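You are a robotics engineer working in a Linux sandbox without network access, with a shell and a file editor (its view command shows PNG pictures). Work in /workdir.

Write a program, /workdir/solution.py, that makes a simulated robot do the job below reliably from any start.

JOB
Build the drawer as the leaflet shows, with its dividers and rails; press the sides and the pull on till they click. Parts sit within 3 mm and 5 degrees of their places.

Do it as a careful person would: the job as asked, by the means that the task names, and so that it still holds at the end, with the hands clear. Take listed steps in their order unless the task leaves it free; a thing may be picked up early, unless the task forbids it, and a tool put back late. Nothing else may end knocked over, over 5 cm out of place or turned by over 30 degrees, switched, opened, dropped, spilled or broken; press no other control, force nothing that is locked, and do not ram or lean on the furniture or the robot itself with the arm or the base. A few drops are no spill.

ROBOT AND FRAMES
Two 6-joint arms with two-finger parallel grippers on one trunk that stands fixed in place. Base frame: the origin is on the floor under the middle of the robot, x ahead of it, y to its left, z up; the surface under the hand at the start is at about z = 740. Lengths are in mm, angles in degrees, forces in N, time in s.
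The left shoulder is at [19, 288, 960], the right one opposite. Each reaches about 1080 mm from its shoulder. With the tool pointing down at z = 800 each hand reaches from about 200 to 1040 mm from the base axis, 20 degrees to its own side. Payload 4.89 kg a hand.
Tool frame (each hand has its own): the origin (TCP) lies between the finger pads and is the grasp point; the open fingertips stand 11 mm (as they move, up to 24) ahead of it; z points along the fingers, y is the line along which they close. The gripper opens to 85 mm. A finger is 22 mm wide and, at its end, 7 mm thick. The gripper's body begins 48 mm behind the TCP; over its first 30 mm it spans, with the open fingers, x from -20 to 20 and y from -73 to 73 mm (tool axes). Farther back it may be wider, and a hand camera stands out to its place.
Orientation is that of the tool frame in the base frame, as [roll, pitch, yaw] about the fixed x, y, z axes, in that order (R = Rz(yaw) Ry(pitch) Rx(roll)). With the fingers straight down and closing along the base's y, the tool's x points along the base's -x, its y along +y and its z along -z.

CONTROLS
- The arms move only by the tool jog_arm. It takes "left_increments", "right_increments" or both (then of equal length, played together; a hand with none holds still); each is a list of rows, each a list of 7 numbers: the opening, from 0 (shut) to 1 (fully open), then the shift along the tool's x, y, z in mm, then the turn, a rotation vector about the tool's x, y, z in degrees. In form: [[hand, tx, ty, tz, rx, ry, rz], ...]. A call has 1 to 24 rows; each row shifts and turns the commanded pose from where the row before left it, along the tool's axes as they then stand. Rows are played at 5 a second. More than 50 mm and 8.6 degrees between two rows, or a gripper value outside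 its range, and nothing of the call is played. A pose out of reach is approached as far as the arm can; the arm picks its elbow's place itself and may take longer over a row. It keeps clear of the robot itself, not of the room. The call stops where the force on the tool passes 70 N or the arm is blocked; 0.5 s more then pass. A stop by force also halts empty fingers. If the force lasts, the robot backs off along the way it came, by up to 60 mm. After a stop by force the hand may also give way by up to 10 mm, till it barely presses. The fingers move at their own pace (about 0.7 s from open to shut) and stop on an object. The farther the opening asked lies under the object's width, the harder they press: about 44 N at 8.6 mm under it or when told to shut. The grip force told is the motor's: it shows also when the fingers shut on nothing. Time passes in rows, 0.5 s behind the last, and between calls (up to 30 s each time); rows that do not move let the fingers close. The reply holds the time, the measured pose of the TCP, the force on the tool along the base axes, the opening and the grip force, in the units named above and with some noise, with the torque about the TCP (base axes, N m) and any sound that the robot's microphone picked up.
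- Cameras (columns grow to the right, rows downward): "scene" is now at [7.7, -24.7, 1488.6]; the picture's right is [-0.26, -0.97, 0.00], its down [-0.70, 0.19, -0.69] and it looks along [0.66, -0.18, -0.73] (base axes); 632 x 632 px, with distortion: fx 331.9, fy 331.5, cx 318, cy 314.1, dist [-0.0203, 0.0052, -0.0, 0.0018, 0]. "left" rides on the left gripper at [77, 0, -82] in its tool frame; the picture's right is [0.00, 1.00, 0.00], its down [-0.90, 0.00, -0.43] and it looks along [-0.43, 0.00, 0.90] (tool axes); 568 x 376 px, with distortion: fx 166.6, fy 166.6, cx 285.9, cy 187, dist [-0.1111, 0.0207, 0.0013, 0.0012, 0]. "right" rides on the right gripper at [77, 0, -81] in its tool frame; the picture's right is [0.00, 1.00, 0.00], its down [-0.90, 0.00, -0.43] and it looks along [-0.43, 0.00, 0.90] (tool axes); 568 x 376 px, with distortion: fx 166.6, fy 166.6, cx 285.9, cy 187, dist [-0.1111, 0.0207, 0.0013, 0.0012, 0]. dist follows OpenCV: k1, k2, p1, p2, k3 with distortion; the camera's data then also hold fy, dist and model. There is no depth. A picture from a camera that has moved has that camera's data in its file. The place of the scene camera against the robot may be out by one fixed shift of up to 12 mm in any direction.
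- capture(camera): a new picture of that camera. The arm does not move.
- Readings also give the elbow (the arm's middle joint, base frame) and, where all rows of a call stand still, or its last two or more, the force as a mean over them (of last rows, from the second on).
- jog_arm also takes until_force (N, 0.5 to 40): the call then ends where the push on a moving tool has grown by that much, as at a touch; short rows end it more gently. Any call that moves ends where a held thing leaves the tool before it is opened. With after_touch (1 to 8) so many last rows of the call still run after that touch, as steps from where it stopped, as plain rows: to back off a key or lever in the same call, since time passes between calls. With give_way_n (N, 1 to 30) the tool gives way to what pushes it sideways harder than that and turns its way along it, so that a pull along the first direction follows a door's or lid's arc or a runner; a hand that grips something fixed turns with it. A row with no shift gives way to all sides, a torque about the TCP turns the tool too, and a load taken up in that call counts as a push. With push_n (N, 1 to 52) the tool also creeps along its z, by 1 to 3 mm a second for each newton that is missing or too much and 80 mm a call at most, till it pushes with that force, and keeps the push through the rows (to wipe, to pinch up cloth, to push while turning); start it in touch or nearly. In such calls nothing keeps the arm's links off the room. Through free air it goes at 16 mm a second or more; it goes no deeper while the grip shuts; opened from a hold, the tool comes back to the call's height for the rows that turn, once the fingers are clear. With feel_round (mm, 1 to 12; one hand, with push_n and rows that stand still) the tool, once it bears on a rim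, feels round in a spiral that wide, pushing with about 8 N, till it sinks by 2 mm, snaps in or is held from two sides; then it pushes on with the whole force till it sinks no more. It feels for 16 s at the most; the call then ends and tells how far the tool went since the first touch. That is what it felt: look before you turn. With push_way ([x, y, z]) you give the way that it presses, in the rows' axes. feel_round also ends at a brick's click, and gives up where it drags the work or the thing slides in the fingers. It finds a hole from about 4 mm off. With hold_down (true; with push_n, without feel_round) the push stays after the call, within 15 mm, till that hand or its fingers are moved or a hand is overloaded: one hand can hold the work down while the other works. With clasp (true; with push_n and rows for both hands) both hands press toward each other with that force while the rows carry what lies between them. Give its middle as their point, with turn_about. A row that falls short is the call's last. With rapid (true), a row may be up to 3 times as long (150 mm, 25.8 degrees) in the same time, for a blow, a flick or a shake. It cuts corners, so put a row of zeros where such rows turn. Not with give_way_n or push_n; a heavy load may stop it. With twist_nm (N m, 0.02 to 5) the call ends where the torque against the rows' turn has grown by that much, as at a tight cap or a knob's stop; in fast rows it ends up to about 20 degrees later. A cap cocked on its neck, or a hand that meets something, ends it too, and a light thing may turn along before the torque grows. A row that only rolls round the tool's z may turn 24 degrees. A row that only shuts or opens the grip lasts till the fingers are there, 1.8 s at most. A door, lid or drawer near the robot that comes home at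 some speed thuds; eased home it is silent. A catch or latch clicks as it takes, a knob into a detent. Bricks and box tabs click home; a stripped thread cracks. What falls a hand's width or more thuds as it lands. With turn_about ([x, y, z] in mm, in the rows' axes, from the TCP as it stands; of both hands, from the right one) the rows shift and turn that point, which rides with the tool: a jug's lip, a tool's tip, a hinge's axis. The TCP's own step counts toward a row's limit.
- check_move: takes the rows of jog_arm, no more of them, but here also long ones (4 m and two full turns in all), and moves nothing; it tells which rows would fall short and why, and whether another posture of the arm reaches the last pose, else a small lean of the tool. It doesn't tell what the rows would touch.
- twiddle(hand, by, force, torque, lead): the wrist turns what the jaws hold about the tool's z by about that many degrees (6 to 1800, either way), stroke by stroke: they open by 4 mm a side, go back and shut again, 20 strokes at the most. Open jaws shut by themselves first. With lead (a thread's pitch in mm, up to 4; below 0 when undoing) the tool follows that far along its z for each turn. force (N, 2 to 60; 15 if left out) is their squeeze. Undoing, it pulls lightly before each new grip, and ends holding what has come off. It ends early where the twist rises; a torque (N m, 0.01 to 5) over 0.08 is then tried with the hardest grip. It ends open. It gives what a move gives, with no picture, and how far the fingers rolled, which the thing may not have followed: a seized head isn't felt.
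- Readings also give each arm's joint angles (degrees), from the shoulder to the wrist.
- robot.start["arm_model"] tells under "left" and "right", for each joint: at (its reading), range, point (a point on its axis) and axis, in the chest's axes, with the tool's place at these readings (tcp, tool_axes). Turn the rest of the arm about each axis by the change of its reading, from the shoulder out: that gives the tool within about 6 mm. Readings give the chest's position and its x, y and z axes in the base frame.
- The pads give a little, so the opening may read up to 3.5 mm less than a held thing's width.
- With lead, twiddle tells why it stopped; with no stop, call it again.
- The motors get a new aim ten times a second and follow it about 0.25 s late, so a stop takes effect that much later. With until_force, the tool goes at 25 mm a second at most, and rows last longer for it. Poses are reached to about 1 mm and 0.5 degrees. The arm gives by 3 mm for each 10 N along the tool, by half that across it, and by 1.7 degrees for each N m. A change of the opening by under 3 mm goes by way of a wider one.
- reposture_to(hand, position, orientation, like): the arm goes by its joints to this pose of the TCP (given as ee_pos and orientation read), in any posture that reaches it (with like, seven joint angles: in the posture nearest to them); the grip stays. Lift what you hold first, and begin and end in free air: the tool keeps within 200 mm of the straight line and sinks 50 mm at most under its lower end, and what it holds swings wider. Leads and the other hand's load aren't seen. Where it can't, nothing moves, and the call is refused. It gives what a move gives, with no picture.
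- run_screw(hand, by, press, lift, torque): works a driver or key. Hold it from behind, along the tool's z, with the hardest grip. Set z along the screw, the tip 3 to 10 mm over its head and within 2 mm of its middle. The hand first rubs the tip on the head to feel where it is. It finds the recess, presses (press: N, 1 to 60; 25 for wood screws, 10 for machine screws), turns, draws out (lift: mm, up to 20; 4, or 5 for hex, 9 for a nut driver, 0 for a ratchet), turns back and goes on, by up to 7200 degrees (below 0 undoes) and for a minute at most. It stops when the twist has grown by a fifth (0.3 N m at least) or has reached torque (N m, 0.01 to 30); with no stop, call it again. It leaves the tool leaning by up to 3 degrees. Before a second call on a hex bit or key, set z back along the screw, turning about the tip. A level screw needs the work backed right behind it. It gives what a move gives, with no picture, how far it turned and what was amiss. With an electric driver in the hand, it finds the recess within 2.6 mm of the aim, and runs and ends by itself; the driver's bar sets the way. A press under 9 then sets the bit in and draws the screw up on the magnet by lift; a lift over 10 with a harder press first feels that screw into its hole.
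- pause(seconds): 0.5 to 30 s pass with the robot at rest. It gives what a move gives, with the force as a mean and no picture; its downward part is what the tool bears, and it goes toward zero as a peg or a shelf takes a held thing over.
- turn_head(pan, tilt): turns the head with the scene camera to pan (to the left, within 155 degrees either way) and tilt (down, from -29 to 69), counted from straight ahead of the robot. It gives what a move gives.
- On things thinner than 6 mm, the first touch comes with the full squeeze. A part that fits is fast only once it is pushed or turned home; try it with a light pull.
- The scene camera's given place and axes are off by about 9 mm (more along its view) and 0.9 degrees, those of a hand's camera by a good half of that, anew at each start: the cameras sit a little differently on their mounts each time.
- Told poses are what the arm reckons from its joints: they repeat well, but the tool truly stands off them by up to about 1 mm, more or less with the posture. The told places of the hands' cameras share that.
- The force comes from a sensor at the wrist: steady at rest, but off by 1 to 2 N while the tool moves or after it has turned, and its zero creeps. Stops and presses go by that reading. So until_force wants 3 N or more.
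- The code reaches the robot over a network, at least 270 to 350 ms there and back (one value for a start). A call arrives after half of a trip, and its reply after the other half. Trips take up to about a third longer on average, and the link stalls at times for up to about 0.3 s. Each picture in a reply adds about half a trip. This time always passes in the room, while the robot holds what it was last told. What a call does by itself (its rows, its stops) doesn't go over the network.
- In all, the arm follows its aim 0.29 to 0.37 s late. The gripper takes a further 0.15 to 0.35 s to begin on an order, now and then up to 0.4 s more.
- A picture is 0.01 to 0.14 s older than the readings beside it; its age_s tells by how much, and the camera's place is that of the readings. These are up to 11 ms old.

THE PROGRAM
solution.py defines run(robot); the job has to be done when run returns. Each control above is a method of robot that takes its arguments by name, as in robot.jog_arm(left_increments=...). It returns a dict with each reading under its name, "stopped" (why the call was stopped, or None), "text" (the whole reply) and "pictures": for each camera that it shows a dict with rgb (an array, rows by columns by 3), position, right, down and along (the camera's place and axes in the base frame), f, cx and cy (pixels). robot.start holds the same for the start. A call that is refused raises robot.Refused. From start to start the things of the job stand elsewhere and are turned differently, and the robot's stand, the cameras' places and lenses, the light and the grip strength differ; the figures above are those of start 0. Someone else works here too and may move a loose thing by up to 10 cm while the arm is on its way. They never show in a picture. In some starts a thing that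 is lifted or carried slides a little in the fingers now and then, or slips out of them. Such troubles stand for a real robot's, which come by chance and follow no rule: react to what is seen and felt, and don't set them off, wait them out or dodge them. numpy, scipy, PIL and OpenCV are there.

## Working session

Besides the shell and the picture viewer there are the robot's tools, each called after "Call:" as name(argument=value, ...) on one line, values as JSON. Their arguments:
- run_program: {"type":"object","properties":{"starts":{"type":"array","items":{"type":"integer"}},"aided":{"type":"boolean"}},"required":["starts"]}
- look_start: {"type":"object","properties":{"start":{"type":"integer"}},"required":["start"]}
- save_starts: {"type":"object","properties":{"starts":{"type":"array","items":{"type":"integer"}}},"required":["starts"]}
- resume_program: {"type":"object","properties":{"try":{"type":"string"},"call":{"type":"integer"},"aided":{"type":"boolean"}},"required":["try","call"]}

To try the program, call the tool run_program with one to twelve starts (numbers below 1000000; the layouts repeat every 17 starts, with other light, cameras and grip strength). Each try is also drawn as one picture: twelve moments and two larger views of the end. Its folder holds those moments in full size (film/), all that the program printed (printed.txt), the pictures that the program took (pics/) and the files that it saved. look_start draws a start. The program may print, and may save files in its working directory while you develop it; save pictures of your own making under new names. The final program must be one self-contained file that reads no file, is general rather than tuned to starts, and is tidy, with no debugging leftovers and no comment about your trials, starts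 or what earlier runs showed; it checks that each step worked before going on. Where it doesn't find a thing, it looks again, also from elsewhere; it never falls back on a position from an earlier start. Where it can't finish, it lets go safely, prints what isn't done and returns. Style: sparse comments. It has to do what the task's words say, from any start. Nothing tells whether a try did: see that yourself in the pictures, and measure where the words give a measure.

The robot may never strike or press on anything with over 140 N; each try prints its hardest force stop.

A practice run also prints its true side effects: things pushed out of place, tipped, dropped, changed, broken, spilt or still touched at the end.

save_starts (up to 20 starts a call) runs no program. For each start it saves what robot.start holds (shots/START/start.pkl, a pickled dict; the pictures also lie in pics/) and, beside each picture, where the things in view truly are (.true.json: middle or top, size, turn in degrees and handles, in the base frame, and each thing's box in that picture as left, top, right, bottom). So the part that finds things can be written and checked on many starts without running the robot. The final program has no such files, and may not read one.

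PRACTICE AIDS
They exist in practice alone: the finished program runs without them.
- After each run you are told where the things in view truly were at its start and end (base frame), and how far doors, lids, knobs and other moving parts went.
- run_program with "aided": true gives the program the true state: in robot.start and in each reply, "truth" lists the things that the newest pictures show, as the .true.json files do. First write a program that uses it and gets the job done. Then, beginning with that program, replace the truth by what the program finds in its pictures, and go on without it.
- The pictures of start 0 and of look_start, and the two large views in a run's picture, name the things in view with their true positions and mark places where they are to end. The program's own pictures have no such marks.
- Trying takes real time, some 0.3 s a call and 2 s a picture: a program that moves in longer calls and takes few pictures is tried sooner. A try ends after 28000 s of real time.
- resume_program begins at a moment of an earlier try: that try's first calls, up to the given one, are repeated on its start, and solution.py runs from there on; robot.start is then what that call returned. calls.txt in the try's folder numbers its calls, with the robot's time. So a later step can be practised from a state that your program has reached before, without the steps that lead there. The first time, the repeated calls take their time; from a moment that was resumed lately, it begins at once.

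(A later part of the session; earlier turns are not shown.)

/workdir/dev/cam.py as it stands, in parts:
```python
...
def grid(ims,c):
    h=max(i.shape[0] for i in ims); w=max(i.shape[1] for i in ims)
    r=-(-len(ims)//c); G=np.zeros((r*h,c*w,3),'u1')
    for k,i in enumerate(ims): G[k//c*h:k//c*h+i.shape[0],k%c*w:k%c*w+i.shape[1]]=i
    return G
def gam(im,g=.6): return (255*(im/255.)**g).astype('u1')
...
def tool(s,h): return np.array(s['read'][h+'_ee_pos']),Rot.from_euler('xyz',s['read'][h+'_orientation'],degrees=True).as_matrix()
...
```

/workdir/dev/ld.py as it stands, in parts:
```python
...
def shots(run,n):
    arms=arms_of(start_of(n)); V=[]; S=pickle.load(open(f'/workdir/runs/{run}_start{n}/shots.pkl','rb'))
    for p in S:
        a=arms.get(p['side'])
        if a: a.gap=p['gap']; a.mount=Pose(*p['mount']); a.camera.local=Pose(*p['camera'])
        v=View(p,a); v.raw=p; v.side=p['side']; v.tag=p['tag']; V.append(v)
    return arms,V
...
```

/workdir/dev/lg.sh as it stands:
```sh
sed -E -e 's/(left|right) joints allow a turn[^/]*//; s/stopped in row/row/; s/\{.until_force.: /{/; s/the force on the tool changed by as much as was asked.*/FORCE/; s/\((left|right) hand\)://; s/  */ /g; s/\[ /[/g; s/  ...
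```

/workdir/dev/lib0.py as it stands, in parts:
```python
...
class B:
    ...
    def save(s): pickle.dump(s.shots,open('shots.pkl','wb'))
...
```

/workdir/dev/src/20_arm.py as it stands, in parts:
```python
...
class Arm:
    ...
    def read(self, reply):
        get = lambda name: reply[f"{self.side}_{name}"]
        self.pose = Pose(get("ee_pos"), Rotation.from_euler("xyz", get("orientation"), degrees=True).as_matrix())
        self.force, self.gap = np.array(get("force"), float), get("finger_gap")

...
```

Call:
run_program(starts=[10,12,13,14,15,16,17,20,23,24,9,4], aided=true)

```text
start 10: the program ran to its end; ended at 1022 s after 462 calls; force stops 0; side effects: none; picture: runs/016_start10/film.png
truly, at the start (base frame, mm): drawer bottom middle [665.0, -196.0, 754.0], turned 96.0 degrees; drawer back middle [638.0, -472.0, 799.0], turned 1.0 degrees; drawer front middle [670.0, -690.0, 807.0], turned -155.0 degrees; cross divider middle [712.0, 56.0, 779.0], turned 6.0 degrees; long divider middle [701.0, 147.0, 779.0], turned 6.0 degrees; cross divider middle [707.0, 101.0, 779.0], turned 6.0 degrees; long divider middle [696.0, 193.0, 779.0], turned 6.0 degrees; gallery rail middle [899.0, 122.0, 749.0], turned 173.0 degrees; gallery rail middle [869.0, -442.0, 749.0], turned 167.0 degrees; left drawer side middle [718.0, 3.0, 786.0], turned -84.0 degrees; right drawer side middle [636.0, -407.0, 786.0], turned -89.0 degrees; edge pull middle [878.0, -162.0, 749.0], turned -92.0 degrees; board rack middle [707.0, 99.0, 753.0], turned -84.0 degrees; board rack middle [638.0, -476.0, 753.0], turned -89.0 degrees
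truly, at the end (base frame, mm): drawer bottom middle [665.0, -196.0, 754.0], turned 97.0 degrees; drawer back middle [553.0, -210.0, 806.0], turned 97.0 degrees; drawer front middle [791.0, -181.0, 808.0], turned 97.0 degrees; cross divider middle [632.0, -200.0, 786.0], turned 97.0 degrees; long divider middle [678.0, -235.0, 786.0], turned 7.0 degrees; cross divider middle [715.0, -190.0, 786.0], turned 97.0 degrees; long divider middle [669.0, -156.0, 786.0], turned 7.0 degrees; gallery rail middle [659.0, -97.0, 851.0], turned -83.0 degrees; gallery rail middle [683.0, -295.0, 851.0], turned 97.0 degrees; left drawer side middle [680.0, -320.0, 794.0], turned 97.0 degrees; right drawer side middle [650.0, -72.0, 794.0], turned 97.0 degrees; edge pull middle [809.0, -179.0, 868.0], turned 97.0 degrees; board rack middle [638.0, -476.0, 753.0], turned -89.0 degrees

start 12: the program ran to its end; ended at 1033 s after 470 calls; force stops 0; side effects: none; picture: runs/016_start12/film.png
truly, at the start (base frame, mm): drawer bottom middle [727.0, -174.0, 754.0], turned -83.0 degrees; drawer back middle [712.0, -451.0, 799.0], turned 18.0 degrees; drawer front middle [731.0, -510.0, 816.0], turned 18.0 degrees; cross divider middle [703.0, 133.0, 779.0], turned -10.0 degrees; long divider middle [718.0, 224.0, 779.0], turned -10.0 degrees; cross divider middle [710.0, 179.0, 779.0], turned -10.0 degrees; long divider middle [726.0, 269.0, 779.0], turned -10.0 degrees; gallery rail middle [968.0, 121.0, 749.0], turned 151.0 degrees; gallery rail middle [927.0, -361.0, 749.0], turned 1.0 degrees; left drawer side middle [700.0, 8.0, 777.0], turned 89.0 degrees; right drawer side middle [693.0, -389.0, 786.0], turned -72.0 degrees; edge pull middle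 [927.0, -120.0, 749.0], turned -95.0 degrees; board rack middle [710.0, 177.0, 753.0], turned -100.0 degrees; board rack middle [713.0, -455.0, 753.0], turned -72.0 degrees
truly, at the end (base frame, mm): drawer bottom middle [727.0, -175.0, 754.0], turned -82.0 degrees; drawer back middle [839.0, -160.0, 806.0], turned -82.0 degrees; drawer front middle [601.0, -191.0, 808.0], turned -82.0 degrees; cross divider middle [759.0, -171.0, 786.0], turned 98.0 degrees; long divider middle [723.0, -216.0, 786.0], turned 8.0 degrees; cross divider middle [676.0, -181.0, 786.0], turned -82.0 degrees; long divider middle [712.0, -137.0, 786.0], turned 7.0 degrees; gallery rail middle [734.0, -274.0, 851.0], turned 98.0 degrees; gallery rail middle [706.0, -76.0, 851.0], turned 97.0 degrees; left drawer side middle [710.0, -51.0, 794.0], turned -82.0 degrees; right drawer side middle [743.0, -299.0, 794.0], turned -82.0 degrees; edge pull middle [582.0, -194.0, 868.0], turned -82.0 degrees
the rail slipped out of the fingers

start 13: the program ran to its end; ended at 34 s after 15 calls; force stops 0; side effects: none; picture: runs/016_start13/film.png
truly, at the start (base frame, mm): drawer bottom middle [658.0, -121.0, 754.0], turned -94.0 degrees; drawer back middle [699.0, -373.0, 799.0], turned -6.0 degrees; drawer front middle [693.0, -435.0, 816.0], turned -6.0 degrees; cross divider middle [652.0, 129.0, 779.0], turned -7.0 degrees; long divider middle [664.0, 221.0, 779.0], turned -7.0 degrees; cross divider middle [658.0, 175.0, 779.0], turned -7.0 degrees; long divider middle [670.0, 266.0, 779.0], turned -7.0 degrees; gallery rail middle [878.0, 80.0, 749.0], turned 2.0 degrees; gallery rail middle [882.0, -355.0, 749.0], turned -2.0 degrees; left drawer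 side middle [666.0, 350.0, 777.0], turned -95.0 degrees; right drawer side middle [705.0, -309.0, 786.0], turned -96.0 degrees; edge pull middle [841.0, -125.0, 749.0], turned -98.0 degrees; board rack middle [699.0, -377.0, 753.0], turned -96.0 degrees; board rack middle [658.0, 173.0, 753.0], turned -97.0 degrees
truly, at the end (base frame, mm): drawer bottom middle [658.0, -121.0, 754.0], turned -94.0 degrees; drawer back middle [699.0, -373.0, 799.0], turned -6.0 degrees; drawer front middle [693.0, -435.0, 816.0], turned -6.0 degrees; cross divider middle [652.0, 129.0, 779.0], turned -7.0 degrees; long divider middle [664.0, 221.0, 779.0], turned -7.0 degrees; cross divider middle [658.0, 175.0, 779.0], turned -7.0 degrees; long divider middle [670.0, 266.0, 779.0], turned -7.0 degrees; gallery rail middle [878.0, 80.0, 749.0], turned 2.0 degrees; gallery rail middle [882.0, -355.0, 749.0], turned -2.0 degrees; left drawer side middle [666.0, 350.0, 777.0], turned -95.0 degrees; right drawer side middle [705.0, -309.0, 786.0], turned -96.0 degrees; edge pull middle [841.0, -125.0, 749.0], turned -98.0 degrees; board rack middle [658.0, 173.0, 753.0], turned -97.0 degrees
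the views of the bottom disagree

start 14: the program ran to its end; ended at 1070 s after 467 calls; force stops 0; side effects: none; picture: runs/016_start14/film.png
truly, at the start (base frame, mm): drawer bottom middle [715.0, -144.0, 754.0], turned -89.0 degrees; drawer back middle [778.0, -454.0, 799.0], turned 12.0 degrees; drawer front middle [714.0, -627.0, 807.0], turned -4.0 degrees; cross divider middle [746.0, 97.0, 779.0], turned 0.0 degrees; long divider middle [746.0, 189.0, 779.0], turned 0.0 degrees; cross divider middle [746.0, 143.0, 779.0], turned 0.0 degrees; long divider middle [746.0, 235.0, 779.0], turned 0.0 degrees; gallery rail middle [920.0, 52.0, 749.0], turned 2.0 degrees; gallery rail middle [922.0, -401.0, 749.0], turned -1.0 degrees; left drawer side middle [760.0, 336.0, 777.0], turned 83.0 degrees; right drawer side middle [764.0, -390.0, 786.0], turned -78.0 degrees; edge pull middle [905.0, -167.0, 749.0], turned 95.0 degrees; board rack middle [746.0, 141.0, 753.0], turned -90.0 degrees
truly, at the end (base frame, mm): drawer bottom middle [714.0, -144.0, 754.0], turned -89.0 degrees; drawer back middle [827.0, -141.0, 806.0], turned -89.0 degrees; drawer front middle [587.0, -147.0, 808.0], turned -89.0 degrees; cross divider middle [746.0, -144.0, 786.0], turned 91.0 degrees; long divider middle [705.0, -185.0, 786.0], turned 1.0 degrees; cross divider middle [663.0, -146.0, 786.0], turned -89.0 degrees; long divider middle [704.0, -105.0, 786.0], turned 1.0 degrees; gallery rail middle [706.0, -244.0, 837.0], turned 91.0 degrees; gallery rail middle [706.0, -44.0, 851.0], turned 91.0 degrees; left drawer side middle [711.0, -19.0, 793.0], turned -89.0 degrees; right drawer side middle [716.0, -269.0, 794.0], turned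 -89.0 degrees; edge pull middle [568.0, -147.0, 868.0], turned -88.0 degrees

start 15: the program ran to its end; ended at 1028 s after 461 calls; force stops 0; side effects: none; picture: runs/016_start15/film.png
truly, at the start (base frame, mm): drawer bottom middle [736.0, -186.0, 754.0], turned -90.0 degrees; drawer back middle [720.0, -427.0, 799.0], turned 4.0 degrees; drawer front middle [724.0, -489.0, 816.0], turned 4.0 degrees; cross divider middle [780.0, 121.0, 779.0], turned 3.0 degrees; long divider middle [774.0, 213.0, 779.0], turned 3.0 degrees; cross divider middle [777.0, 167.0, 779.0], turned 3.0 degrees; long divider middle [772.0, 259.0, 779.0], turned 3.0 degrees; gallery rail middle [933.0, 23.0, 749.0], turned -2.0 degrees; gallery rail middle [922.0, -385.0, 749.0], turned -4.0 degrees; left drawer side middle [783.0, 68.0, 786.0], turned -87.0 degrees; right drawer side middle [701.0, -610.0, 777.0], turned 97.0 degrees; edge pull middle [912.0, -179.0, 749.0], turned -85.0 degrees; board rack middle [777.0, 165.0, 753.0], turned -87.0 degrees; board rack middle [720.0, -431.0, 753.0], turned -86.0 degrees
truly, at the end (base frame, mm): drawer bottom middle [736.0, -185.0, 754.0], turned -90.0 degrees; drawer back middle [849.0, -185.0, 806.0], turned -90.0 degrees; drawer front middle [609.0, -185.0, 808.0], turned -90.0 degrees; cross divider middle [769.0, -185.0, 786.0], turned 90.0 degrees; long divider middle [727.0, -225.0, 786.0], turned 0.0 degrees; cross divider middle [685.0, -185.0, 786.0], turned -90.0 degrees; long divider middle [726.0, -145.0, 786.0], turned 0.0 degrees; gallery rail middle [729.0, -285.0, 851.0], turned 90.0 degrees; gallery rail middle [728.0, -85.0, 851.0], turned -90.0 degrees; left drawer side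 middle [735.0, -60.0, 794.0], turned -90.0 degrees; right drawer side middle [736.0, -310.0, 794.0], turned -90.0 degrees; edge pull middle [590.0, -185.0, 868.0], turned -90.0 degrees

start 16: the program ran to its end; ended at 499 s after 177 calls; force stops 0; side effects: none; picture: runs/016_start16/film.png
truly, at the start (base frame, mm): drawer bottom middle [681.0, -213.0, 754.0], turned -85.0 degrees; drawer back middle [679.0, -507.0, 799.0], turned -12.0 degrees; drawer front middle [666.0, -567.0, 816.0], turned -12.0 degrees; cross divider middle [643.0, 91.0, 779.0], turned -6.0 degrees; long divider middle [653.0, 182.0, 779.0], turned -6.0 degrees; cross divider middle [648.0, 136.0, 779.0], turned -6.0 degrees; long divider middle [658.0, 228.0, 779.0], turned -6.0 degrees; gallery rail middle [867.0, -31.0, 749.0], turned 3.0 degrees; gallery rail middle [887.0, -512.0, 749.0], turned 175.0 degrees; left drawer side middle [638.0, 38.0, 786.0], turned -96.0 degrees; right drawer side middle [726.0, -687.0, 777.0], turned 106.0 degrees; edge pull middle [902.0, -269.0, 749.0], turned -104.0 degrees; board rack middle [678.0, -510.0, 753.0], turned -102.0 degrees; board rack middle [648.0, 134.0, 753.0], turned -96.0 degrees; drawer leaflet middle [1064.0, -252.0, 873.0], turned -87.0 degrees
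truly, at the end (base frame, mm): drawer bottom middle [682.0, -215.0, 754.0], turned -85.0 degrees; drawer back middle [679.0, -507.0, 799.0], turned -12.0 degrees; drawer front middle [666.0, -567.0, 816.0], turned -12.0 degrees; cross divider middle [643.0, 91.0, 779.0], turned -6.0 degrees; long divider middle [653.0, 182.0, 779.0], turned -6.0 degrees; cross divider middle [648.0, 136.0, 779.0], turned -6.0 degrees; long divider middle [658.0, 228.0, 779.0], turned -6.0 degrees; gallery rail middle [867.0, -31.0, 749.0], turned 3.0 degrees; gallery rail middle [887.0, -512.0, 749.0], turned 175.0 degrees; left drawer side middle [670.0, -91.0, 794.0], turned -85.0 degrees; right drawer side middle [726.0, -687.0, 777.0], turned 106.0 degrees; edge pull middle [902.0, -269.0, 749.0], turned -104.0 degrees; board rack middle [678.0, -510.0, 753.0], turned -102.0 degrees; drawer leaflet middle [1064.0, -252.0, 873.0], turned -87.0 degrees
no right side is seen where a hand can take it
no right side is seen where a hand can take it
no right side is seen where a hand can take it
no right side is seen where a hand can take it
no right side is seen where a hand can take it
the right side is not in its place

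start 17: the program ran to its end; ended at 974 s after 447 calls; force stops 0; side effects: none; picture: runs/016_start17/film.png
truly, at the start (base frame, mm): drawer bottom middle [690.0, -221.0, 754.0], turned -86.0 degrees; drawer back middle [771.0, -534.0, 799.0], turned -5.0 degrees; drawer front middle [765.0, -596.0, 816.0], turned -5.0 degrees; cross divider middle [671.0, 37.0, 779.0], turned 11.0 degrees; long divider middle [653.0, 128.0, 779.0], turned 11.0 degrees; cross divider middle [662.0, 83.0, 779.0], turned 11.0 degrees; long divider middle [645.0, 173.0, 779.0], turned 11.0 degrees; gallery rail middle [873.0, -65.0, 749.0], turned 171.0 degrees; gallery rail middle [760.0, -407.0, 749.0], turned -91.0 degrees; left drawer side middle [681.0, -15.0, 786.0], turned -79.0 degrees; right drawer side middle [776.0, -469.0, 786.0], turned -95.0 degrees; edge pull middle [873.0, -273.0, 749.0], turned -92.0 degrees; board rack middle [663.0, 81.0, 753.0], turned -79.0 degrees
truly, at the end (base frame, mm): drawer bottom middle [690.0, -221.0, 754.0], turned -86.0 degrees; drawer back middle [802.0, -213.0, 806.0], turned -86.0 degrees; drawer front middle [563.0, -230.0, 808.0], turned -86.0 degrees; cross divider middle [723.0, -218.0, 786.0], turned 94.0 degrees; long divider middle [678.0, -182.0, 786.0], turned 4.0 degrees; cross divider middle [639.0, -224.0, 786.0], turned -86.0 degrees; long divider middle [684.0, -261.0, 786.0], turned 4.0 degrees; gallery rail middle [677.0, -122.0, 851.0], turned -86.0 degrees; gallery rail middle [760.0, -407.0, 749.0], turned -91.0 degrees; left drawer side middle [681.0, -96.0, 794.0], turned -86.0 degrees; right drawer side middle [699.0, -346.0, 794.0], turned -86.0 degrees; edge pull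 middle [873.0, -273.0, 749.0], turned -92.0 degrees; drawer leaflet middle [1055.0, -172.0, 873.0], turned -88.0 degrees; board rack middle [770.0, -538.0, 753.0], turned -95.0 degrees
the right arm does not get to [ 727. -297.  927.]
the right arm does not get to [ 727. -298.  927.]
the right arm does not get to [ 727. -298.  927.]
the right arm does not get to [ 727. -298.  927.]
the right arm does not get to [ 728. -298.  927.]
the rail is not in its place

start 20: the program ran to its end; ended at 997 s after 449 calls; force stops 0; side effects: none; picture: runs/016_start20/film.png
truly, at the start (base frame, mm): drawer bottom middle [680.0, -111.0, 754.0], turned -99.0 degrees; drawer back middle [698.0, -432.0, 799.0], turned 1.0 degrees; drawer front middle [699.0, -494.0, 816.0], turned 1.0 degrees; cross divider middle [692.0, 137.0, 779.0], turned 1.0 degrees; long divider middle [691.0, 229.0, 779.0], turned 1.0 degrees; cross divider middle [691.0, 183.0, 779.0], turned 1.0 degrees; long divider middle [690.0, 275.0, 779.0], turned 1.0 degrees; gallery rail middle [885.0, 64.0, 749.0], turned 10.0 degrees; gallery rail middle [905.0, -410.0, 749.0], turned 11.0 degrees; left drawer side middle [693.0, 84.0, 786.0], turned -89.0 degrees; right drawer side middle [696.0, -367.0, 786.0], turned -89.0 degrees; edge pull middle [896.0, -182.0, 749.0], turned -71.0 degrees; board rack middle [691.0, 181.0, 753.0], turned -89.0 degrees; board rack middle [698.0, -436.0, 753.0], turned -89.0 degrees
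truly, at the end (base frame, mm): drawer bottom middle [679.0, -111.0, 754.0], turned -99.0 degrees; drawer back middle [791.0, -128.0, 806.0], turned -99.0 degrees; drawer front middle [554.0, -91.0, 808.0], turned -99.0 degrees; cross divider middle [629.0, -103.0, 786.0], turned -99.0 degrees; long divider middle [664.0, -150.0, 786.0], turned -9.0 degrees; cross divider middle [712.0, -117.0, 786.0], turned -99.0 degrees; long divider middle [677.0, -70.0, 786.0], turned -9.0 degrees; gallery rail middle [657.0, -209.0, 851.0], turned 81.0 degrees; gallery rail middle [688.0, -11.0, 851.0], turned 81.0 degrees; left drawer side middle [698.0, 12.0, 794.0], turned -99.0 degrees; right drawer side middle [660.0, -235.0, 794.0], turned -99.0 degrees; edge pull middle [535.0, -89.0, 868.0], turned -99.0 degrees

start 23: the program ran to its end; ended at 1156 s after 518 calls; force stops 0; side effects: none; picture: runs/016_start23/film.png
truly, at the start (base frame, mm): drawer bottom middle [714.0, -159.0, 754.0], turned -84.0 degrees; drawer back middle [743.0, -465.0, 799.0], turned -6.0 degrees; drawer front middle [736.0, -527.0, 816.0], turned -6.0 degrees; cross divider middle [736.0, 135.0, 779.0], turned 2.0 degrees; long divider middle [733.0, 227.0, 779.0], turned 2.0 degrees; cross divider middle [734.0, 181.0, 779.0], turned 2.0 degrees; long divider middle [732.0, 273.0, 779.0], turned 2.0 degrees; gallery rail middle [936.0, -24.0, 749.0], turned -15.0 degrees; gallery rail middle [769.0, -330.0, 749.0], turned -91.0 degrees; left drawer side middle [738.0, 82.0, 786.0], turned -88.0 degrees; right drawer side middle [750.0, -400.0, 786.0], turned -96.0 degrees; edge pull middle [911.0, -227.0, 749.0], turned -96.0 degrees; board rack middle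 [742.0, -469.0, 753.0], turned -96.0 degrees; board rack middle [735.0, 179.0, 753.0], turned -88.0 degrees; drawer leaflet middle [1107.0, -297.0, 873.0], turned -89.0 degrees
truly, at the end (base frame, mm): drawer bottom middle [713.0, -161.0, 754.0], turned -85.0 degrees; drawer back middle [825.0, -151.0, 806.0], turned -85.0 degrees; drawer front middle [587.0, -173.0, 808.0], turned -85.0 degrees; cross divider middle [746.0, -158.0, 786.0], turned 96.0 degrees; long divider middle [708.0, -202.0, 786.0], turned 5.0 degrees; cross divider middle [662.0, -166.0, 786.0], turned -84.0 degrees; long divider middle [700.0, -122.0, 786.0], turned 6.0 degrees; gallery rail middle [696.0, -63.0, 851.0], turned -85.0 degrees; gallery rail middle [715.0, -262.0, 851.0], turned -85.0 degrees; left drawer side middle [701.0, -36.0, 794.0], turned -85.0 degrees; right drawer side middle [725.0, -285.0, 794.0], turned -85.0 degrees; edge pull middle [568.0, -175.0, 868.0], turned -84.0 degrees
the fingers did not close on the pull
the pull does not click

start 24: the program ran to its end; ended at 1159 s after 536 calls; force stops 0; side effects: none; picture: runs/016_start24/film.png
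truly, at the start (base frame, mm): drawer bottom middle [712.0, -250.0, 754.0], turned 6.0 degrees; drawer back middle [750.0, -505.0, 799.0], turned 0.0 degrees; drawer front middle [817.0, -666.0, 807.0], turned 3.0 degrees; cross divider middle [716.0, 87.0, 779.0], turned -2.0 degrees; long divider middle [719.0, 179.0, 779.0], turned -2.0 degrees; cross divider middle [717.0, 133.0, 779.0], turned -2.0 degrees; long divider middle [720.0, 225.0, 779.0], turned -2.0 degrees; gallery rail middle [875.0, 39.0, 749.0], turned -1.0 degrees; gallery rail middle [910.0, -384.0, 749.0], turned 177.0 degrees; left drawer side middle [689.0, -48.0, 777.0], turned -88.0 degrees; right drawer side middle [750.0, -440.0, 786.0], turned -90.0 degrees; edge pull middle [935.0, -120.0, 749.0], turned -89.0 degrees; board rack middle [717.0, 131.0, 753.0], turned -92.0 degrees; board rack middle [750.0, -509.0, 753.0], turned -90.0 degrees
truly, at the end (base frame, mm): drawer bottom middle [709.0, -249.0, 754.0], turned 6.0 degrees; drawer back middle [698.0, -137.0, 806.0], turned 6.0 degrees; drawer front middle [722.0, -376.0, 808.0], turned 6.0 degrees; cross divider middle [706.0, -216.0, 786.0], turned 6.0 degrees; long divider middle [670.0, -262.0, 786.0], turned -84.0 degrees; cross divider middle [714.0, -300.0, 786.0], turned 6.0 degrees; long divider middle [750.0, -254.0, 786.0], turned -85.0 degrees; gallery rail middle [610.0, -267.0, 851.0], turned 6.0 degrees; gallery rail middle [809.0, -246.0, 851.0], turned 6.0 degrees; left drawer side middle [585.0, -262.0, 795.0], turned 6.0 degrees; right drawer side middle [834.0, -237.0, 794.0], turned 6.0 degrees; edge pull middle [723.0, -395.0, 868.0], turned 6.0 degrees
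the pull does not click

start 9: the program ran to its end; ended at 967 s after 452 calls; force stops 0; side effects: none; picture: runs/016_start9/film.png
truly, at the start (base frame, mm): drawer bottom middle [653.0, -225.0, 754.0], turned -96.0 degrees; drawer back middle [673.0, -488.0, 799.0], turned -3.0 degrees; drawer front middle [669.0, -551.0, 816.0], turned -3.0 degrees; cross divider middle [690.0, 37.0, 779.0], turned 5.0 degrees; long divider middle [683.0, 129.0, 779.0], turned 5.0 degrees; cross divider middle [687.0, 83.0, 779.0], turned 5.0 degrees; long divider middle [679.0, 175.0, 779.0], turned 5.0 degrees; gallery rail middle [866.0, 27.0, 749.0], turned 1.0 degrees; gallery rail middle [881.0, -462.0, 749.0], turned 16.0 degrees; left drawer side middle [694.0, -16.0, 786.0], turned -85.0 degrees; right drawer side middle [676.0, -424.0, 786.0], turned -93.0 degrees; edge pull middle [863.0, -213.0, 749.0], turned -98.0 degrees; board rack middle [687.0, 81.0, 753.0], turned -85.0 degrees; board rack middle [673.0, -492.0, 753.0], turned -93.0 degrees; drawer leaflet middle [1018.0, -117.0, 873.0], turned -92.0 degrees
truly, at the end (base frame, mm): drawer bottom middle [654.0, -225.0, 754.0], turned -95.0 degrees; drawer back middle [767.0, -235.0, 806.0], turned -95.0 degrees; drawer front middle [528.0, -214.0, 808.0], turned -95.0 degrees; cross divider middle [687.0, -229.0, 786.0], turned 85.0 degrees; long divider middle [649.0, -185.0, 786.0], turned -5.0 degrees; cross divider middle [604.0, -221.0, 786.0], turned 85.0 degrees; long divider middle [642.0, -265.0, 786.0], turned -5.0 degrees; gallery rail middle [638.0, -324.0, 851.0], turned -95.0 degrees; gallery rail middle [657.0, -125.0, 851.0], turned 85.0 degrees; left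 drawer side middle [666.0, -101.0, 794.0], turned -95.0 degrees; right drawer side middle [643.0, -350.0, 794.0], turned -95.0 degrees; edge pull middle [509.0, -212.0, 868.0], turned -95.0 degrees; board rack middle [673.0, -492.0, 753.0], turned -93.0 degrees

start 4: the program ran to its end; ended at 380 s after 174 calls; force stops 0; side effects: none; picture: runs/016_start4/film.png
truly, at the start (base frame, mm): drawer bottom middle [720.0, -177.0, 754.0], turned -9.0 degrees; drawer back middle [725.0, -544.0, 799.0], turned 13.0 degrees; drawer front middle [739.0, -605.0, 816.0], turned 13.0 degrees; cross divider middle [768.0, 86.0, 779.0], turned 2.0 degrees; long divider middle [764.0, 178.0, 779.0], turned 2.0 degrees; cross divider middle [766.0, 132.0, 779.0], turned 2.0 degrees; long divider middle [762.0, 224.0, 779.0], turned 2.0 degrees; gallery rail middle [953.0, 16.0, 749.0], turned 14.0 degrees; gallery rail middle [931.0, -412.0, 749.0], turned -7.0 degrees; left drawer side middle [770.0, 33.0, 786.0], turned -88.0 degrees; right drawer side middle [771.0, -375.0, 777.0], turned 103.0 degrees; edge pull middle [960.0, -215.0, 749.0], turned -96.0 degrees; board rack middle [766.0, 130.0, 753.0], turned -88.0 degrees; board rack middle [726.0, -548.0, 753.0], turned -77.0 degrees
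truly, at the end (base frame, mm): drawer bottom middle [720.0, -177.0, 754.0], turned -9.0 degrees; drawer back middle [737.0, -65.0, 806.0], turned -9.0 degrees; drawer front middle [739.0, -605.0, 816.0], turned 13.0 degrees; cross divider middle [767.0, 86.0, 779.0], turned 2.0 degrees; long divider middle [764.0, 178.0, 779.0], turned 2.0 degrees; cross divider middle [766.0, 132.0, 779.0], turned 2.0 degrees; long divider middle [762.0, 224.0, 779.0], turned 2.0 degrees; gallery rail middle [953.0, 16.0, 749.0], turned 14.0 degrees; gallery rail middle [931.0, -412.0, 749.0], turned -7.0 degrees; left drawer side middle [596.0, -158.0, 794.0], turned -9.0 degrees; right drawer side middle [843.0, -196.0, 794.0], turned -9.0 degrees; edge pull middle [960.0, -215.0, 749.0], turned -96.0 degrees; board rack middle [766.0, 130.0, 753.0], turned -88.0 degrees
the back slipped out of the fingers
the cross divider slipped out of the fingers
the left arm was stopped: stopped in row 1 (right hand): the held thing left the tool; the commanded pose is now the measured one
```

```bash
cd /workdir; for n in 12 4; do echo == $n; sh dev/lg.sh 016_start$n 230 | grep -B3 -A6 -E "TROUBLE|left the tool" | cut -c1-260; done; echo == 13; sh dev/lg.sh 016_start13; echo == 16; sh dev/lg.sh 016_start16 500 | grep -E "survey|overview|calib" | head -5; head -3 runs/016_start10/log.txt | cut -c1-500
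```

```text
== 12
STEP rail call 339
 there #144 [926.2 -361.6 758. 91.3] [0.76 0.74] like 0.66
 there #145 [926.2 -361.7 758. 91.3] [0.76 0.74 0.67] like 0.68
 jog 348 r 5 {} [928. -351.7 814.2] F [0.1 0.1 0.3] T [-0.04 -0.01 -0.01] gap 0.0 / row 5 the held thing left the tool; the commanded pose is now the measured one
take TROUBLE the rail slipped out of the fingers
search True #151 [929. -360. 758. -0. -0. 91.] TRUE [([968.0, 121.0, 749.0], 151.0, 0, [740.0, 758.0]), ([930.0, -360.0, 749.0], 1.0, 0, [740.0, 758.0])] 21s
 there #152 [929.6 -360.2 758. 91.2] [0.77 0.74] like 0.67
 there #153 [929.5 -360.5 758. 91.3] [0.78 0.73 0.75] like 0.67
take rail None right grip [10. 0. 9.] (180.0, ([0., 0.])) gap 30.0 10.1 held [9.96 0. -9.56 0.47 0. 180.] F [0.2 0.1 -0.7] call 369 17s
 line #155 D [725.6 -174.3 -82.5] s 0.67 0.67 0.42 0.69 held [9.7 0.5 -9.6] -0.3 off [0.8 0.2 62.6 0.3 0.1 -0.2] true dz 0.4 h 1/0.5
 line #157 D [725.8 -174.3 -82.5] s 0.66 0.67 0.47 0.70 held [9.6 1. -9.4] -0.2 off [0.7 -1.1 40.9 -0.2 0.1 0.5] true dz 0.1 h 0/0.5
== 4
STEP back call 110
 there #50 [724.1 -543.3 849. 13.3] [0.71 0.75] like 0.98
 there #51 [723.9 -543.4 849. 13.3] [0.71 0.74 0.8] like 0.99
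 jog 119 r 5 {} [704.7 -549.1 889.4] F [0. 0.1 -1.] T [-0.01 0.01 0.01] gap 0.0 / row 5 the held thing left the tool; the commanded pose is now the measured one
take TROUBLE the back slipped out of the fingers
search True #57 [721. -544. 849. 0. 0. 13.] TRUE [([723.0, -544.0, 799.0], 13.0, 0, [749.0, 849.0])] 22s
 there #58 [721.5 -543.5 849. 13.4] [0.71 0.77] like 0.98
 there #59 [721.5 -543.8 849. 13.4] [0.71 0.75 0.77] like 0.97
take back None right grip [-20. 0. -8.] (0.0, ([0., 0.])) gap 32.0 12.0 held [19.58 0. 7.16 0. 0.1 0.] F [-0.1 -0.2 -2.3] call 140 25s
 line #61 D [718.8 -176.2 -8.7] s 0.57 0.55 0.54 0.72 held [19.7 0.1 7.6] 0.2 off [0.5 -0.6 105.4 -0. 0.1 -0.] true dz -0.4 h 0/0.5
 line #63 D [718.7 -176.1 -8.6] s 0.53 0.51 0.54 0.70 held [19.7 0.4 8.6] 0.0 off [0.3 0.4 84. -0.1 -0. 0.2] true dz -1.0 h 0/0.1
--
STEP cross divider call 164
 there #72 [766.1 86.6 809. -177.7] [0.61 0.59] like 0.84
 there #73 [766.2 86.5 809. -177.7] [0.6 0.59 0.73] like 0.89
take TROUBLE the cross divider slipped out of the fingers
 jog 174 l 2 {} [370. 419.7 1070.1] F [-0.3 0.1 0.6] T [-0.01 -0.07 0.01] gap 85.2 / row 1 the held thing left the tool; the commanded pose is now the measured one
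END 174 calls 74 shots 974 s jog 306 capture 125
== 13
capture keys ['stopped', 'text', 'taken', 'truth', 'pictures']
overview bench [819.6 -118.2 740. 90.4] bottom [639.7 -119.4 756. -92.6] 11s
calibrate TROUBLE the views of the bottom disagree
survey TROUBLE the views of the bottom disagree
END 15 calls 7 shots 48 s jog 23 capture 19
== 16
overview bench [831.9 -186.5 740. 89.3] bottom [676.8 -189.6 756. -84.7] 9s
calib left [1.2 6.07 -7.06 -0.07 0.46 0.05] [680.8 -213.8 756. -84.8] [0.73 0.69 0.77 0.7 0.7 0.77] 34s
calib right [3.42 3.2 3.95 -0.07 0.27 0.29] [680.5 -213.7 756. -84.8] [0.74 0.71 0.78 0.8 0.74 0.75] 36s
survey front [663 -576 883 -12]; back [678 -507 849 -12]; left side [638 40 824 -6]; cross divider [643 90 809 174]; cross divider [648 136 809 174]; long divider [652 182 809 174]; long divider [658 228 809 174]; pull [901 -269 759 -104]; rail [866 -32 758 93]; rail [886 -513 758 -95] 596s
survey front [663 -575 883 -12]; back [678 -507 849 -12]; cross divider [648 136 809 174]; cross divider [643 90 809 174]; long divider [653 182 809 174]; long divider [658 228 809 174]; pull [901 -269 759 76]; rail [866 -32 758 93]; rail [886 -513 758 -95] 101s
capture keys ['stopped', 'text', 'taken', 'truth', 'pictures']
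overview bench [ 835.2 -226.5  740.    89.2] bottom [ 665.3 -219.3  756.    95.2] 9s
calib left [ 5.53  1.36  6.67 -0.99 -0.07 -0.05] [ 665.3 -195.3  756.    96.1] [0.74 0.71 0.69 0.68 0.72 0.76] 35s
```

```bash
cd /workdir; echo == 14; sh dev/lg.sh 016_start14 200 | awk '/STEP rail/,/STEP pull/' | grep -v there; echo == 17; sh dev/lg.sh 016_start17 260 | awk '/STEP rail/,/END/' | tail -n +12| grep -v there | head -12;  echo == 23; sh dev/lg.sh 016_start23 220 | awk '/STEP pull/,/END/' | head -24
```

```text
== 14
STEP rail call 341
take rail None right grip [10. 0. 9.] (180.0, ([0., 0.])) gap 30.0 10.1 held [9.38 0. -9.37 0.31 -0. -180.] F [0.4 -0.2 -0.8] call 351 19s
 line #147 D [714.6 -144.6 -89.] s 0.66 0.64 0.56 0.66 held [9.1 0.6 -8.8] 0.1 off [0.6 -0.5 63.1 0.1 -0.3 -0.3] true dz -0.1 h 0/1.3
 line #149 D [714.6 -144.6 -89.] s 0.63 0.62 0.58 0.70 held [10.3 0.6 -8.4] 0.0 off [-1.4 0.1 41.2 -0.3 0.2 0.1] true dz -0.2 h 2/0.8
 line #151 D [714.4 -144.3 -89.] s 0.62 0.62 0.59 0.68 held [10.7 0.7 -8.5] 0.0 off [-0.3 -0.3 26.4 0.2 0.1 0.2] true dz -0.4 h 1/0.3
 line #153 D [714.7 -144.1 -89.] s 0.60 0.54 0.62 0.71 held [10.9 0.8 -8.1] 0.1 off [-0.2 -0.2 6.8 0.1 -0.3 -0.1] true dz -0.8 h 1/1.1
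 jog 372 r 8 {10} [696.5 -45.3 869.3] F [-0.2 0.8 0.6] T [-0.07 0.13 -0.03] gap 10.1 / row 8 FORCE
 line #155 D [714.7 -144.1 -89.] s 0.58 0.56 0.62 0.71 held [11. 1. -7.9] 0.0 off [-0.7 -0.3 0.6 0.1 -0. -0.] true dz -0.6 h 0/0.1
 insert above seat 0.3 F [-0.2 0.8 0.6] [] call 374
 sits True [0. 0. 0.3 0.2 -0.2 -0.3] s 0.73 0.76
set rail None call 380 93s
STEP rail call 380
take rail None left grip [4.88 0. 11.4] (0.0, ([-24., 0.])) gap 30.0 10.1 held [-0.69 0. -12.48 0. -24.2 0.] F [0. 0.4 0.] call 390 20s
 jog 391 l 24 {} [808.5 -72.9 943.7] F [-0.3 -1.8 0.8] T [-0.28 0.1 -0.06] gap 10.5 / heard: pop
 line #163 D [713.9 -145. -88.9] s 0.72 0.66 0.31 0.24 held [0.7 -0.2 -20.4] -30.7 off [-2.3 -0.6 54.7 0. -6.5 1.2] true dz 4.2 h 94/26.9
 line #165 D [713.8 -145. -88.9] s 0.69 0.66 0.31 0.30 held [-0.7 -0.3 -28.3] -30.6 off [-5.5 -0.1 35. -0.1 -0.1 -0.3] true dz 10.0 h 71/0.3
 line #167 D [713.6 -145. -88.9] s 0.70 0.65 0.47 0.30 held [2.8 -0.1 -35.2] -36.8 off [-0.6 -0.1 17.5 -0.1 -5.8 -0.4] true dz 17.4 h 69/23.8
 line #169 D [713.5 -144.8 -88.9] s 0.69 0.66 0.57 0.27 held [4.9 0.3 -41.2] -36.4 off [-2.9 0.4 0.4 -0.1 0.3 -0.1] true dz 21.6 h 47/1.3
 line #171 D [713.5 -144.9 -88.9] s 0.69 0.66 0.61 0.31 held [4.1 0.4 -40.1] -36.9 off [0.1 -0.3 -6.8 -0.1 -0.7 -0.1] true dz 20.8 h 48/2.8
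 insert above seat 3.7 F [-0.3 0.1 -0.6] [] call 414
 sits True [0.6 -0.9 -0.9 -0. -0.3 0.2] s 0.57 0.37
set rail None call 420 90s
STEP pull call 420
== 17
 sits True [-0.2 -0.2 0.3 -0.1 0.3 -0.1] s 0.61 0.64
set rail None call 371 91s
STEP rail call 371
 jog 373 r 4 {} [725.4 -295.7 930.6] F [2.9 -3.3 1.5] T [0.38 0.44 0.02] gap 85.3 right hand out of reach, approached as far as the arm can: row 2 (row 2: joint 6 at its end (1 is at the shoulder); short by 2.0 mm and 5.0 degrees) / 
 jog 374 r 2 {} [726.1 -297. 930.6] F [2.1 -2.9 1.2] T [0.34 0.32 0.01] gap 85.3 right hand out of reach, approached as far as the arm can: row 1 (row 1: joint 6 at its end (1 is at the shoulder); short by 4.0 mm and 4.0 degrees) / 
take TROUBLE the right arm does not get to [727. -297. 927.]
search True #164 [761. -408. 758. -0. -0. 179.] TRUE [([677.0, -122.0, 851.0], -86.0, 0, [842.0, 860.0]), ([760.0, -407.0, 749.0], -91.0, 0, [740.0, 758.0])] 22s
 jog 388 r 24 {} [731.2 -298.6 929.9] F [2.8 -3.1 1.5] T [0.37 0.4 0.02] gap 85.3 right hand out of reach, approached as far as the arm can: row 24 (row 24: joint 6 at its end (1 is at the shoulder); short by 4.0 mm and 5.0 degrees) / 
 jog 389 r 2 {} [730.9 -300.2 929.9] F [2.7 -3.3 1.4] T [0.39 0.41 0.] gap 85.3 right hand out of reach, approached as far as the arm can: row 1 (row 1: joint 6 at its end (1 is at the shoulder); short by 4.0 mm and 4.0 degrees) / 
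take TROUBLE the right arm does not get to [727. -298. 927.]
search True #169 [761. -408. 758. -0. -0. 179.] TRUE [([677.0, -122.0, 851.0], -86.0, 0, [842.0, 860.0]), ([760.0, -407.0, 749.0], -91.0, 0, [740.0, 758.0])] 21s
 jog 403 r 24 {} [731.2 -299.1 930.6] F [2.5 -3.2 1.4] T [0.39 0.37 0.] gap 85.3 right hand out of reach, approached as far as the arm can: row 24 (row 24: joint 6 at its end (1 is at the shoulder); short by 4.0 mm and 4.0 degrees) / 
== 23
STEP pull call 414
 there #176 [908.9 -227.3 759. 83.8] [0.81 0.45] like 0.80
 there #177 [908.9 -227.4 759. 83.8] [0.81 0.45 0.16] like 0.83
take TROUBLE the fingers did not close on the pull
search True #183 [966. -159. 759. -0. 0. 83.] TRUE [([968.0, -159.0, 749.0], -96.0, 0, [740.0, 759.0])] 18s
 there #184 [966.6 -159.3 759. 83.5] [0.79 0.7] like 0.85
 there #185 [966.5 -159.4 759. 83.6] [0.79 0.69 0.62] like 0.78
take pull None right grip [-4.88 0. 10.4] (180.0, ([24., 0.])) gap 66.0 46.4 held [1.14 -0.02 -11.44 37.73 0.14 -175.98] F [-0.4 0.4 -1.] call 444 16s
 line #187 D [711.3 -161.4 -84.6] s 0.75 0.77 0.65 0.60 held [-0.6 0.2 -10.3] 24.1 off [1.1 -0.5 48.4 -0.2 -0.2 -0.5] true dz -1.7 h 0/0.4
 line #189 D [711.3 -161.5 -84.6] s 0.73 0.76 0.67 0.63 held [-0.3 0.2 -10.1] 24.1 off [-0.6 0. 24.9 0.2 0.4 -0.] true dz -1.2 h 1/0.8
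 line #191 D [711.2 -161.7 -84.5] s 0.70 0.77 0.66 0.63 held [-0.4 0.3 -10.5] 23.9 off [-0.3 0.1 7.7 -0.4 -0.3 -0.] true dz -1.0 h 1/0.7
 jog 461 r 8 {10} [567.2 -172.1 888.9] F [-0.9 -0.1 1.2] T [0. 0.02 -0.04] gap 46.4 / row 7 FORCE
 line #193 D [711.7 -161.3 -84.6] s 0.72 0.77 0.67 0.59 held [-0.4 0.3 -10.4] 23.4 off [0.4 -0.3 1.3 0.2 -0.8 0.1] true dz -1.6 h 0/1.6
 jog 464 r 7 {15} [567.5 -171.9 889.2] F [-0.6 -0.3 1.4] T [-0.18 0. -0.04] gap 46.4 / row 7 FORCE
 line #195 D [711.5 -161.2 -84.5] s 0.71 0.77 0.65 0.62 held [-0.5 0.2 -10.6] 24.0 off [0.2 0.2 1.4 -0.3 0.3 -0.] true dz -0.7 h 1/0.6
 line #197 D [711.7 -161. -84.6] s 0.70 0.76 0.66 0.61 held [-0.7 0.3 -9.6] 23.7 off [-0.1 -0.1 0.8 0.4 -0.2 0.] true dz -1.1 h 1/0.4
 insert above seat -0.0 F [-4.7 -2.6 19.8] [] call 469
 sits True [-0.1 -0. 0.4 0.1 -0.1 0.3] s 0.72 0.64
 jog 478 r 20 {20} [579.4 -175.4 901.4] F [-1. -0.2 1.6] T [0. -0.04 0.] gap 0.0 / row 18 FORCE
 jog 479 r 20 {35} [579.7 -175.3 901.4] F [-1.1 -0.5 4.1] T [0.07 0.08 0.01] gap 0.0 / row 10 FORCE
 press []
set_in TROUBLE the pull does not click
 there #202 [565.8 -174.7 878.2 95.3] [0.79 0.73] like 0.29
 there #203 [565.8 -174.6 878.2 95.4] [0.79 0.73 0.53] like 0.13
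```

```bash
cd /workdir; sed -n 388,394p runs/016_start14/calls.txt; python3 - <<'E'
exec(open('/workdir/dev/ld.py').read())
arms,V=shots('016',14)
ims=[]
for i in (161,162,164,174):
    v=V[i]; print(i,v.side,v.tag,[(x['centre'],x['yaw'],x['tilt'],x['foot_top_z']) for x in v.raw['truth'] if 'rail' in x['name']], v.tool.p)
    ims.append(cv2.resize(gam(v.raw['rgb'],.7),None,fx=1.3,fy=1.3))
save(grid(ims,2))
print([(x['name'],x['centre'],x['size'],x['yaw'],x['foot_top_z']) for v in V[:20] for x in v.raw['truth'] if 'leaflet' in x['name']][:1])
E
```

```text
388 882.7 s jog_arm
389 885.6 s jog_arm
390 887.7 s jog_arm
391 893.5 s jog_arm
392 898.7 s jog_arm
393 899.1 s capture
394 901.4 s jog_arm
161 left take [([920.0, 52.0, 749.0], 2.0, 0, [740.0, 758.0]), ([705.0, -45.0, 851.0], 91.0, 0, [842.0, 860.0])] [919.61  57.07 819.8 ]
162 left set_in [([707.0, -195.0, 930.0], 92.0, 24, [873.0, 986.0]), ([706.0, -44.0, 851.0], 91.0, 0, [842.0, 860.0])] [ 704.32 -195.64  953.67]
164 right watch [([706.0, -244.0, 910.0], 92.0, 24, [854.0, 966.0]), ([706.0, -44.0, 851.0], 91.0, 0, [842.0, 860.0])] [ 739.5  -503.42  973.92]
174 right watch [([706.0, -244.0, 837.0], 91.0, 15, [798.0, 876.0]), ([706.0, -44.0, 851.0], 91.0, 0, [842.0, 860.0])] [ 739.39 -503.42  973.92]Traceback (most recent call last):
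  File "<stdin>", line 7, in <module>
TypeError: save() missing 1 required positional argument: 'im'
```

View /workdir/view/a.png

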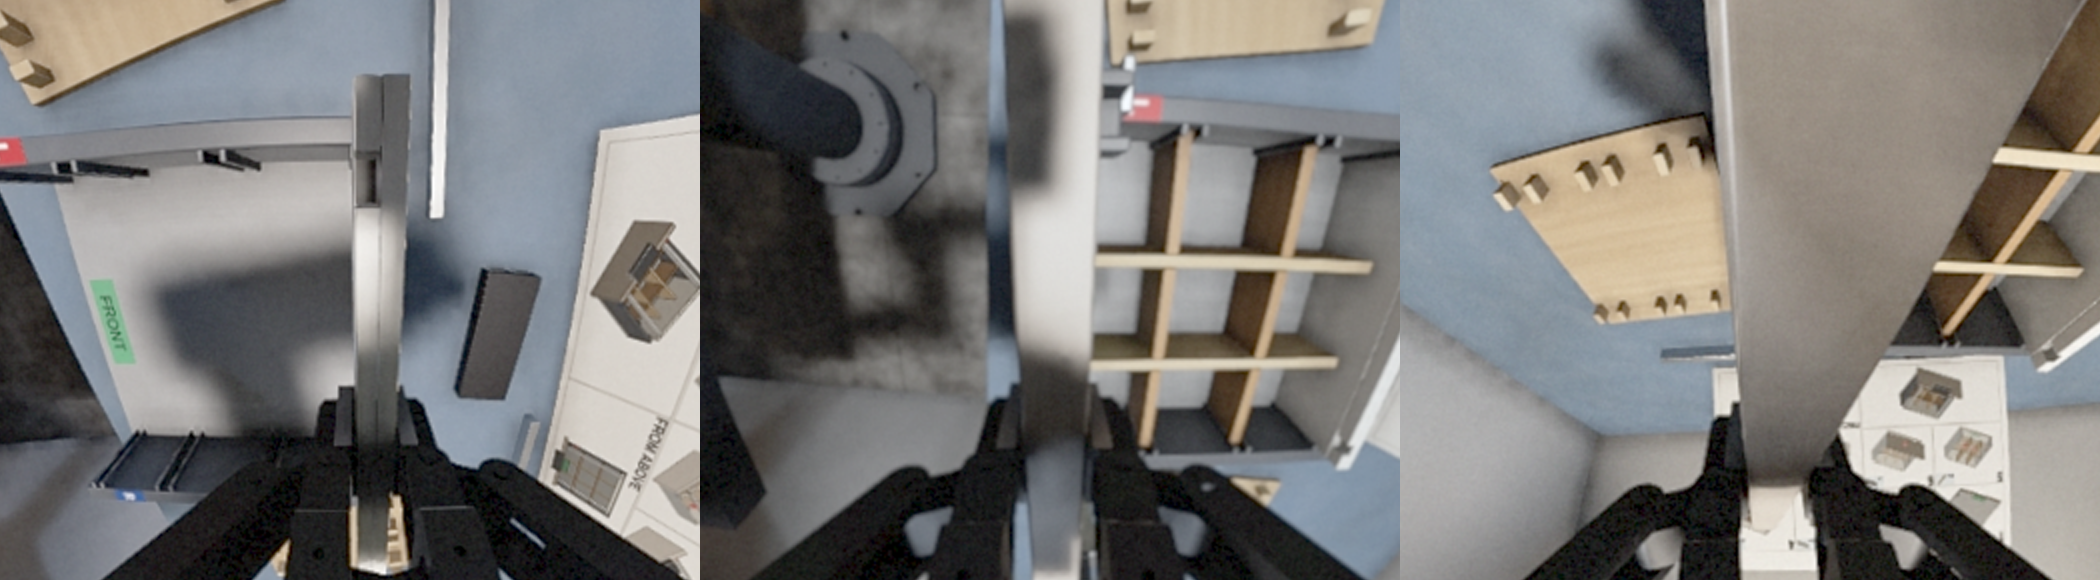

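```bash
cd /workdir; grep -n -A4 "def save\|def grid" dev/cam.py; cat >> dev/ld.py <<'E'
def show(ims,cols=2,k=1.0,g=.7):
    ims=[cv2.resize(gam(v.raw['rgb'],g),None,fx=k,fy=k,interpolation=cv2.INTER_CUBIC) if hasattr(v,'raw') else v for v in ims]
    h=max(i.shape[0] for i in ims); w=max(i.shape[1] for i in ims); R=-(-len(ims)//cols); out=np.zeros((R*h,cols*w,3),'u1')
    for n,i in enumerate(ims): out[n//cols*h:n//cols*h+i.shape[0],n%cols*w:n%cols*w+i.shape[1]]=i
    cv2.imwrite('/workdir/view/a.png',out[...,::-1])
E
python3 - <<'E'
exec(open('/workdir/dev/ld.py').read())
arms,V=shots('016',14)
show([V[i] for i in (161,162,164,174)],2,1.2)
print([(x['name'],x['centre'],x['size'],x['yaw'],x['foot_top_z']) for v in V[:20] for x in v.raw['truth'] if 'leaflet' in x['name']][:1])
E
grep -n "391" runs/016_start14/log.txt | cut -c1-400
```

```text
14:def save(n,im): cv2.imwrite('/workdir/view/'+n+'.png',im[...,::-1] if im.ndim==3 else im)
15:def grid(ims,c):
16-    h=max(i.shape[0] for i in ims); w=max(i.shape[1] for i in ims)
17-    r=-(-len(ims)//c); G=np.zeros((r*h,c*w,3),'u1')
18-    for k,i in enumerate(ims): G[k//c*h:k//c*h+i.shape[0],k%c*w:k%c*w+i.shape[1]]=i
19-    return G
[('drawer leaflet', [1073.0, -109.0, 873.0], [420.0, 193.0, 265.0], -82.0, [740.0, 1005.0])]
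124:   jog 391 l 24 {} [808.5 -72.9 943.7] F [-0.3 -1.8  0.8] T [-0.28  0.1  -0.06] gap 10.5 left joints allow a turn about the tool's z of: [150.0, -190.0] / heard: pop
```

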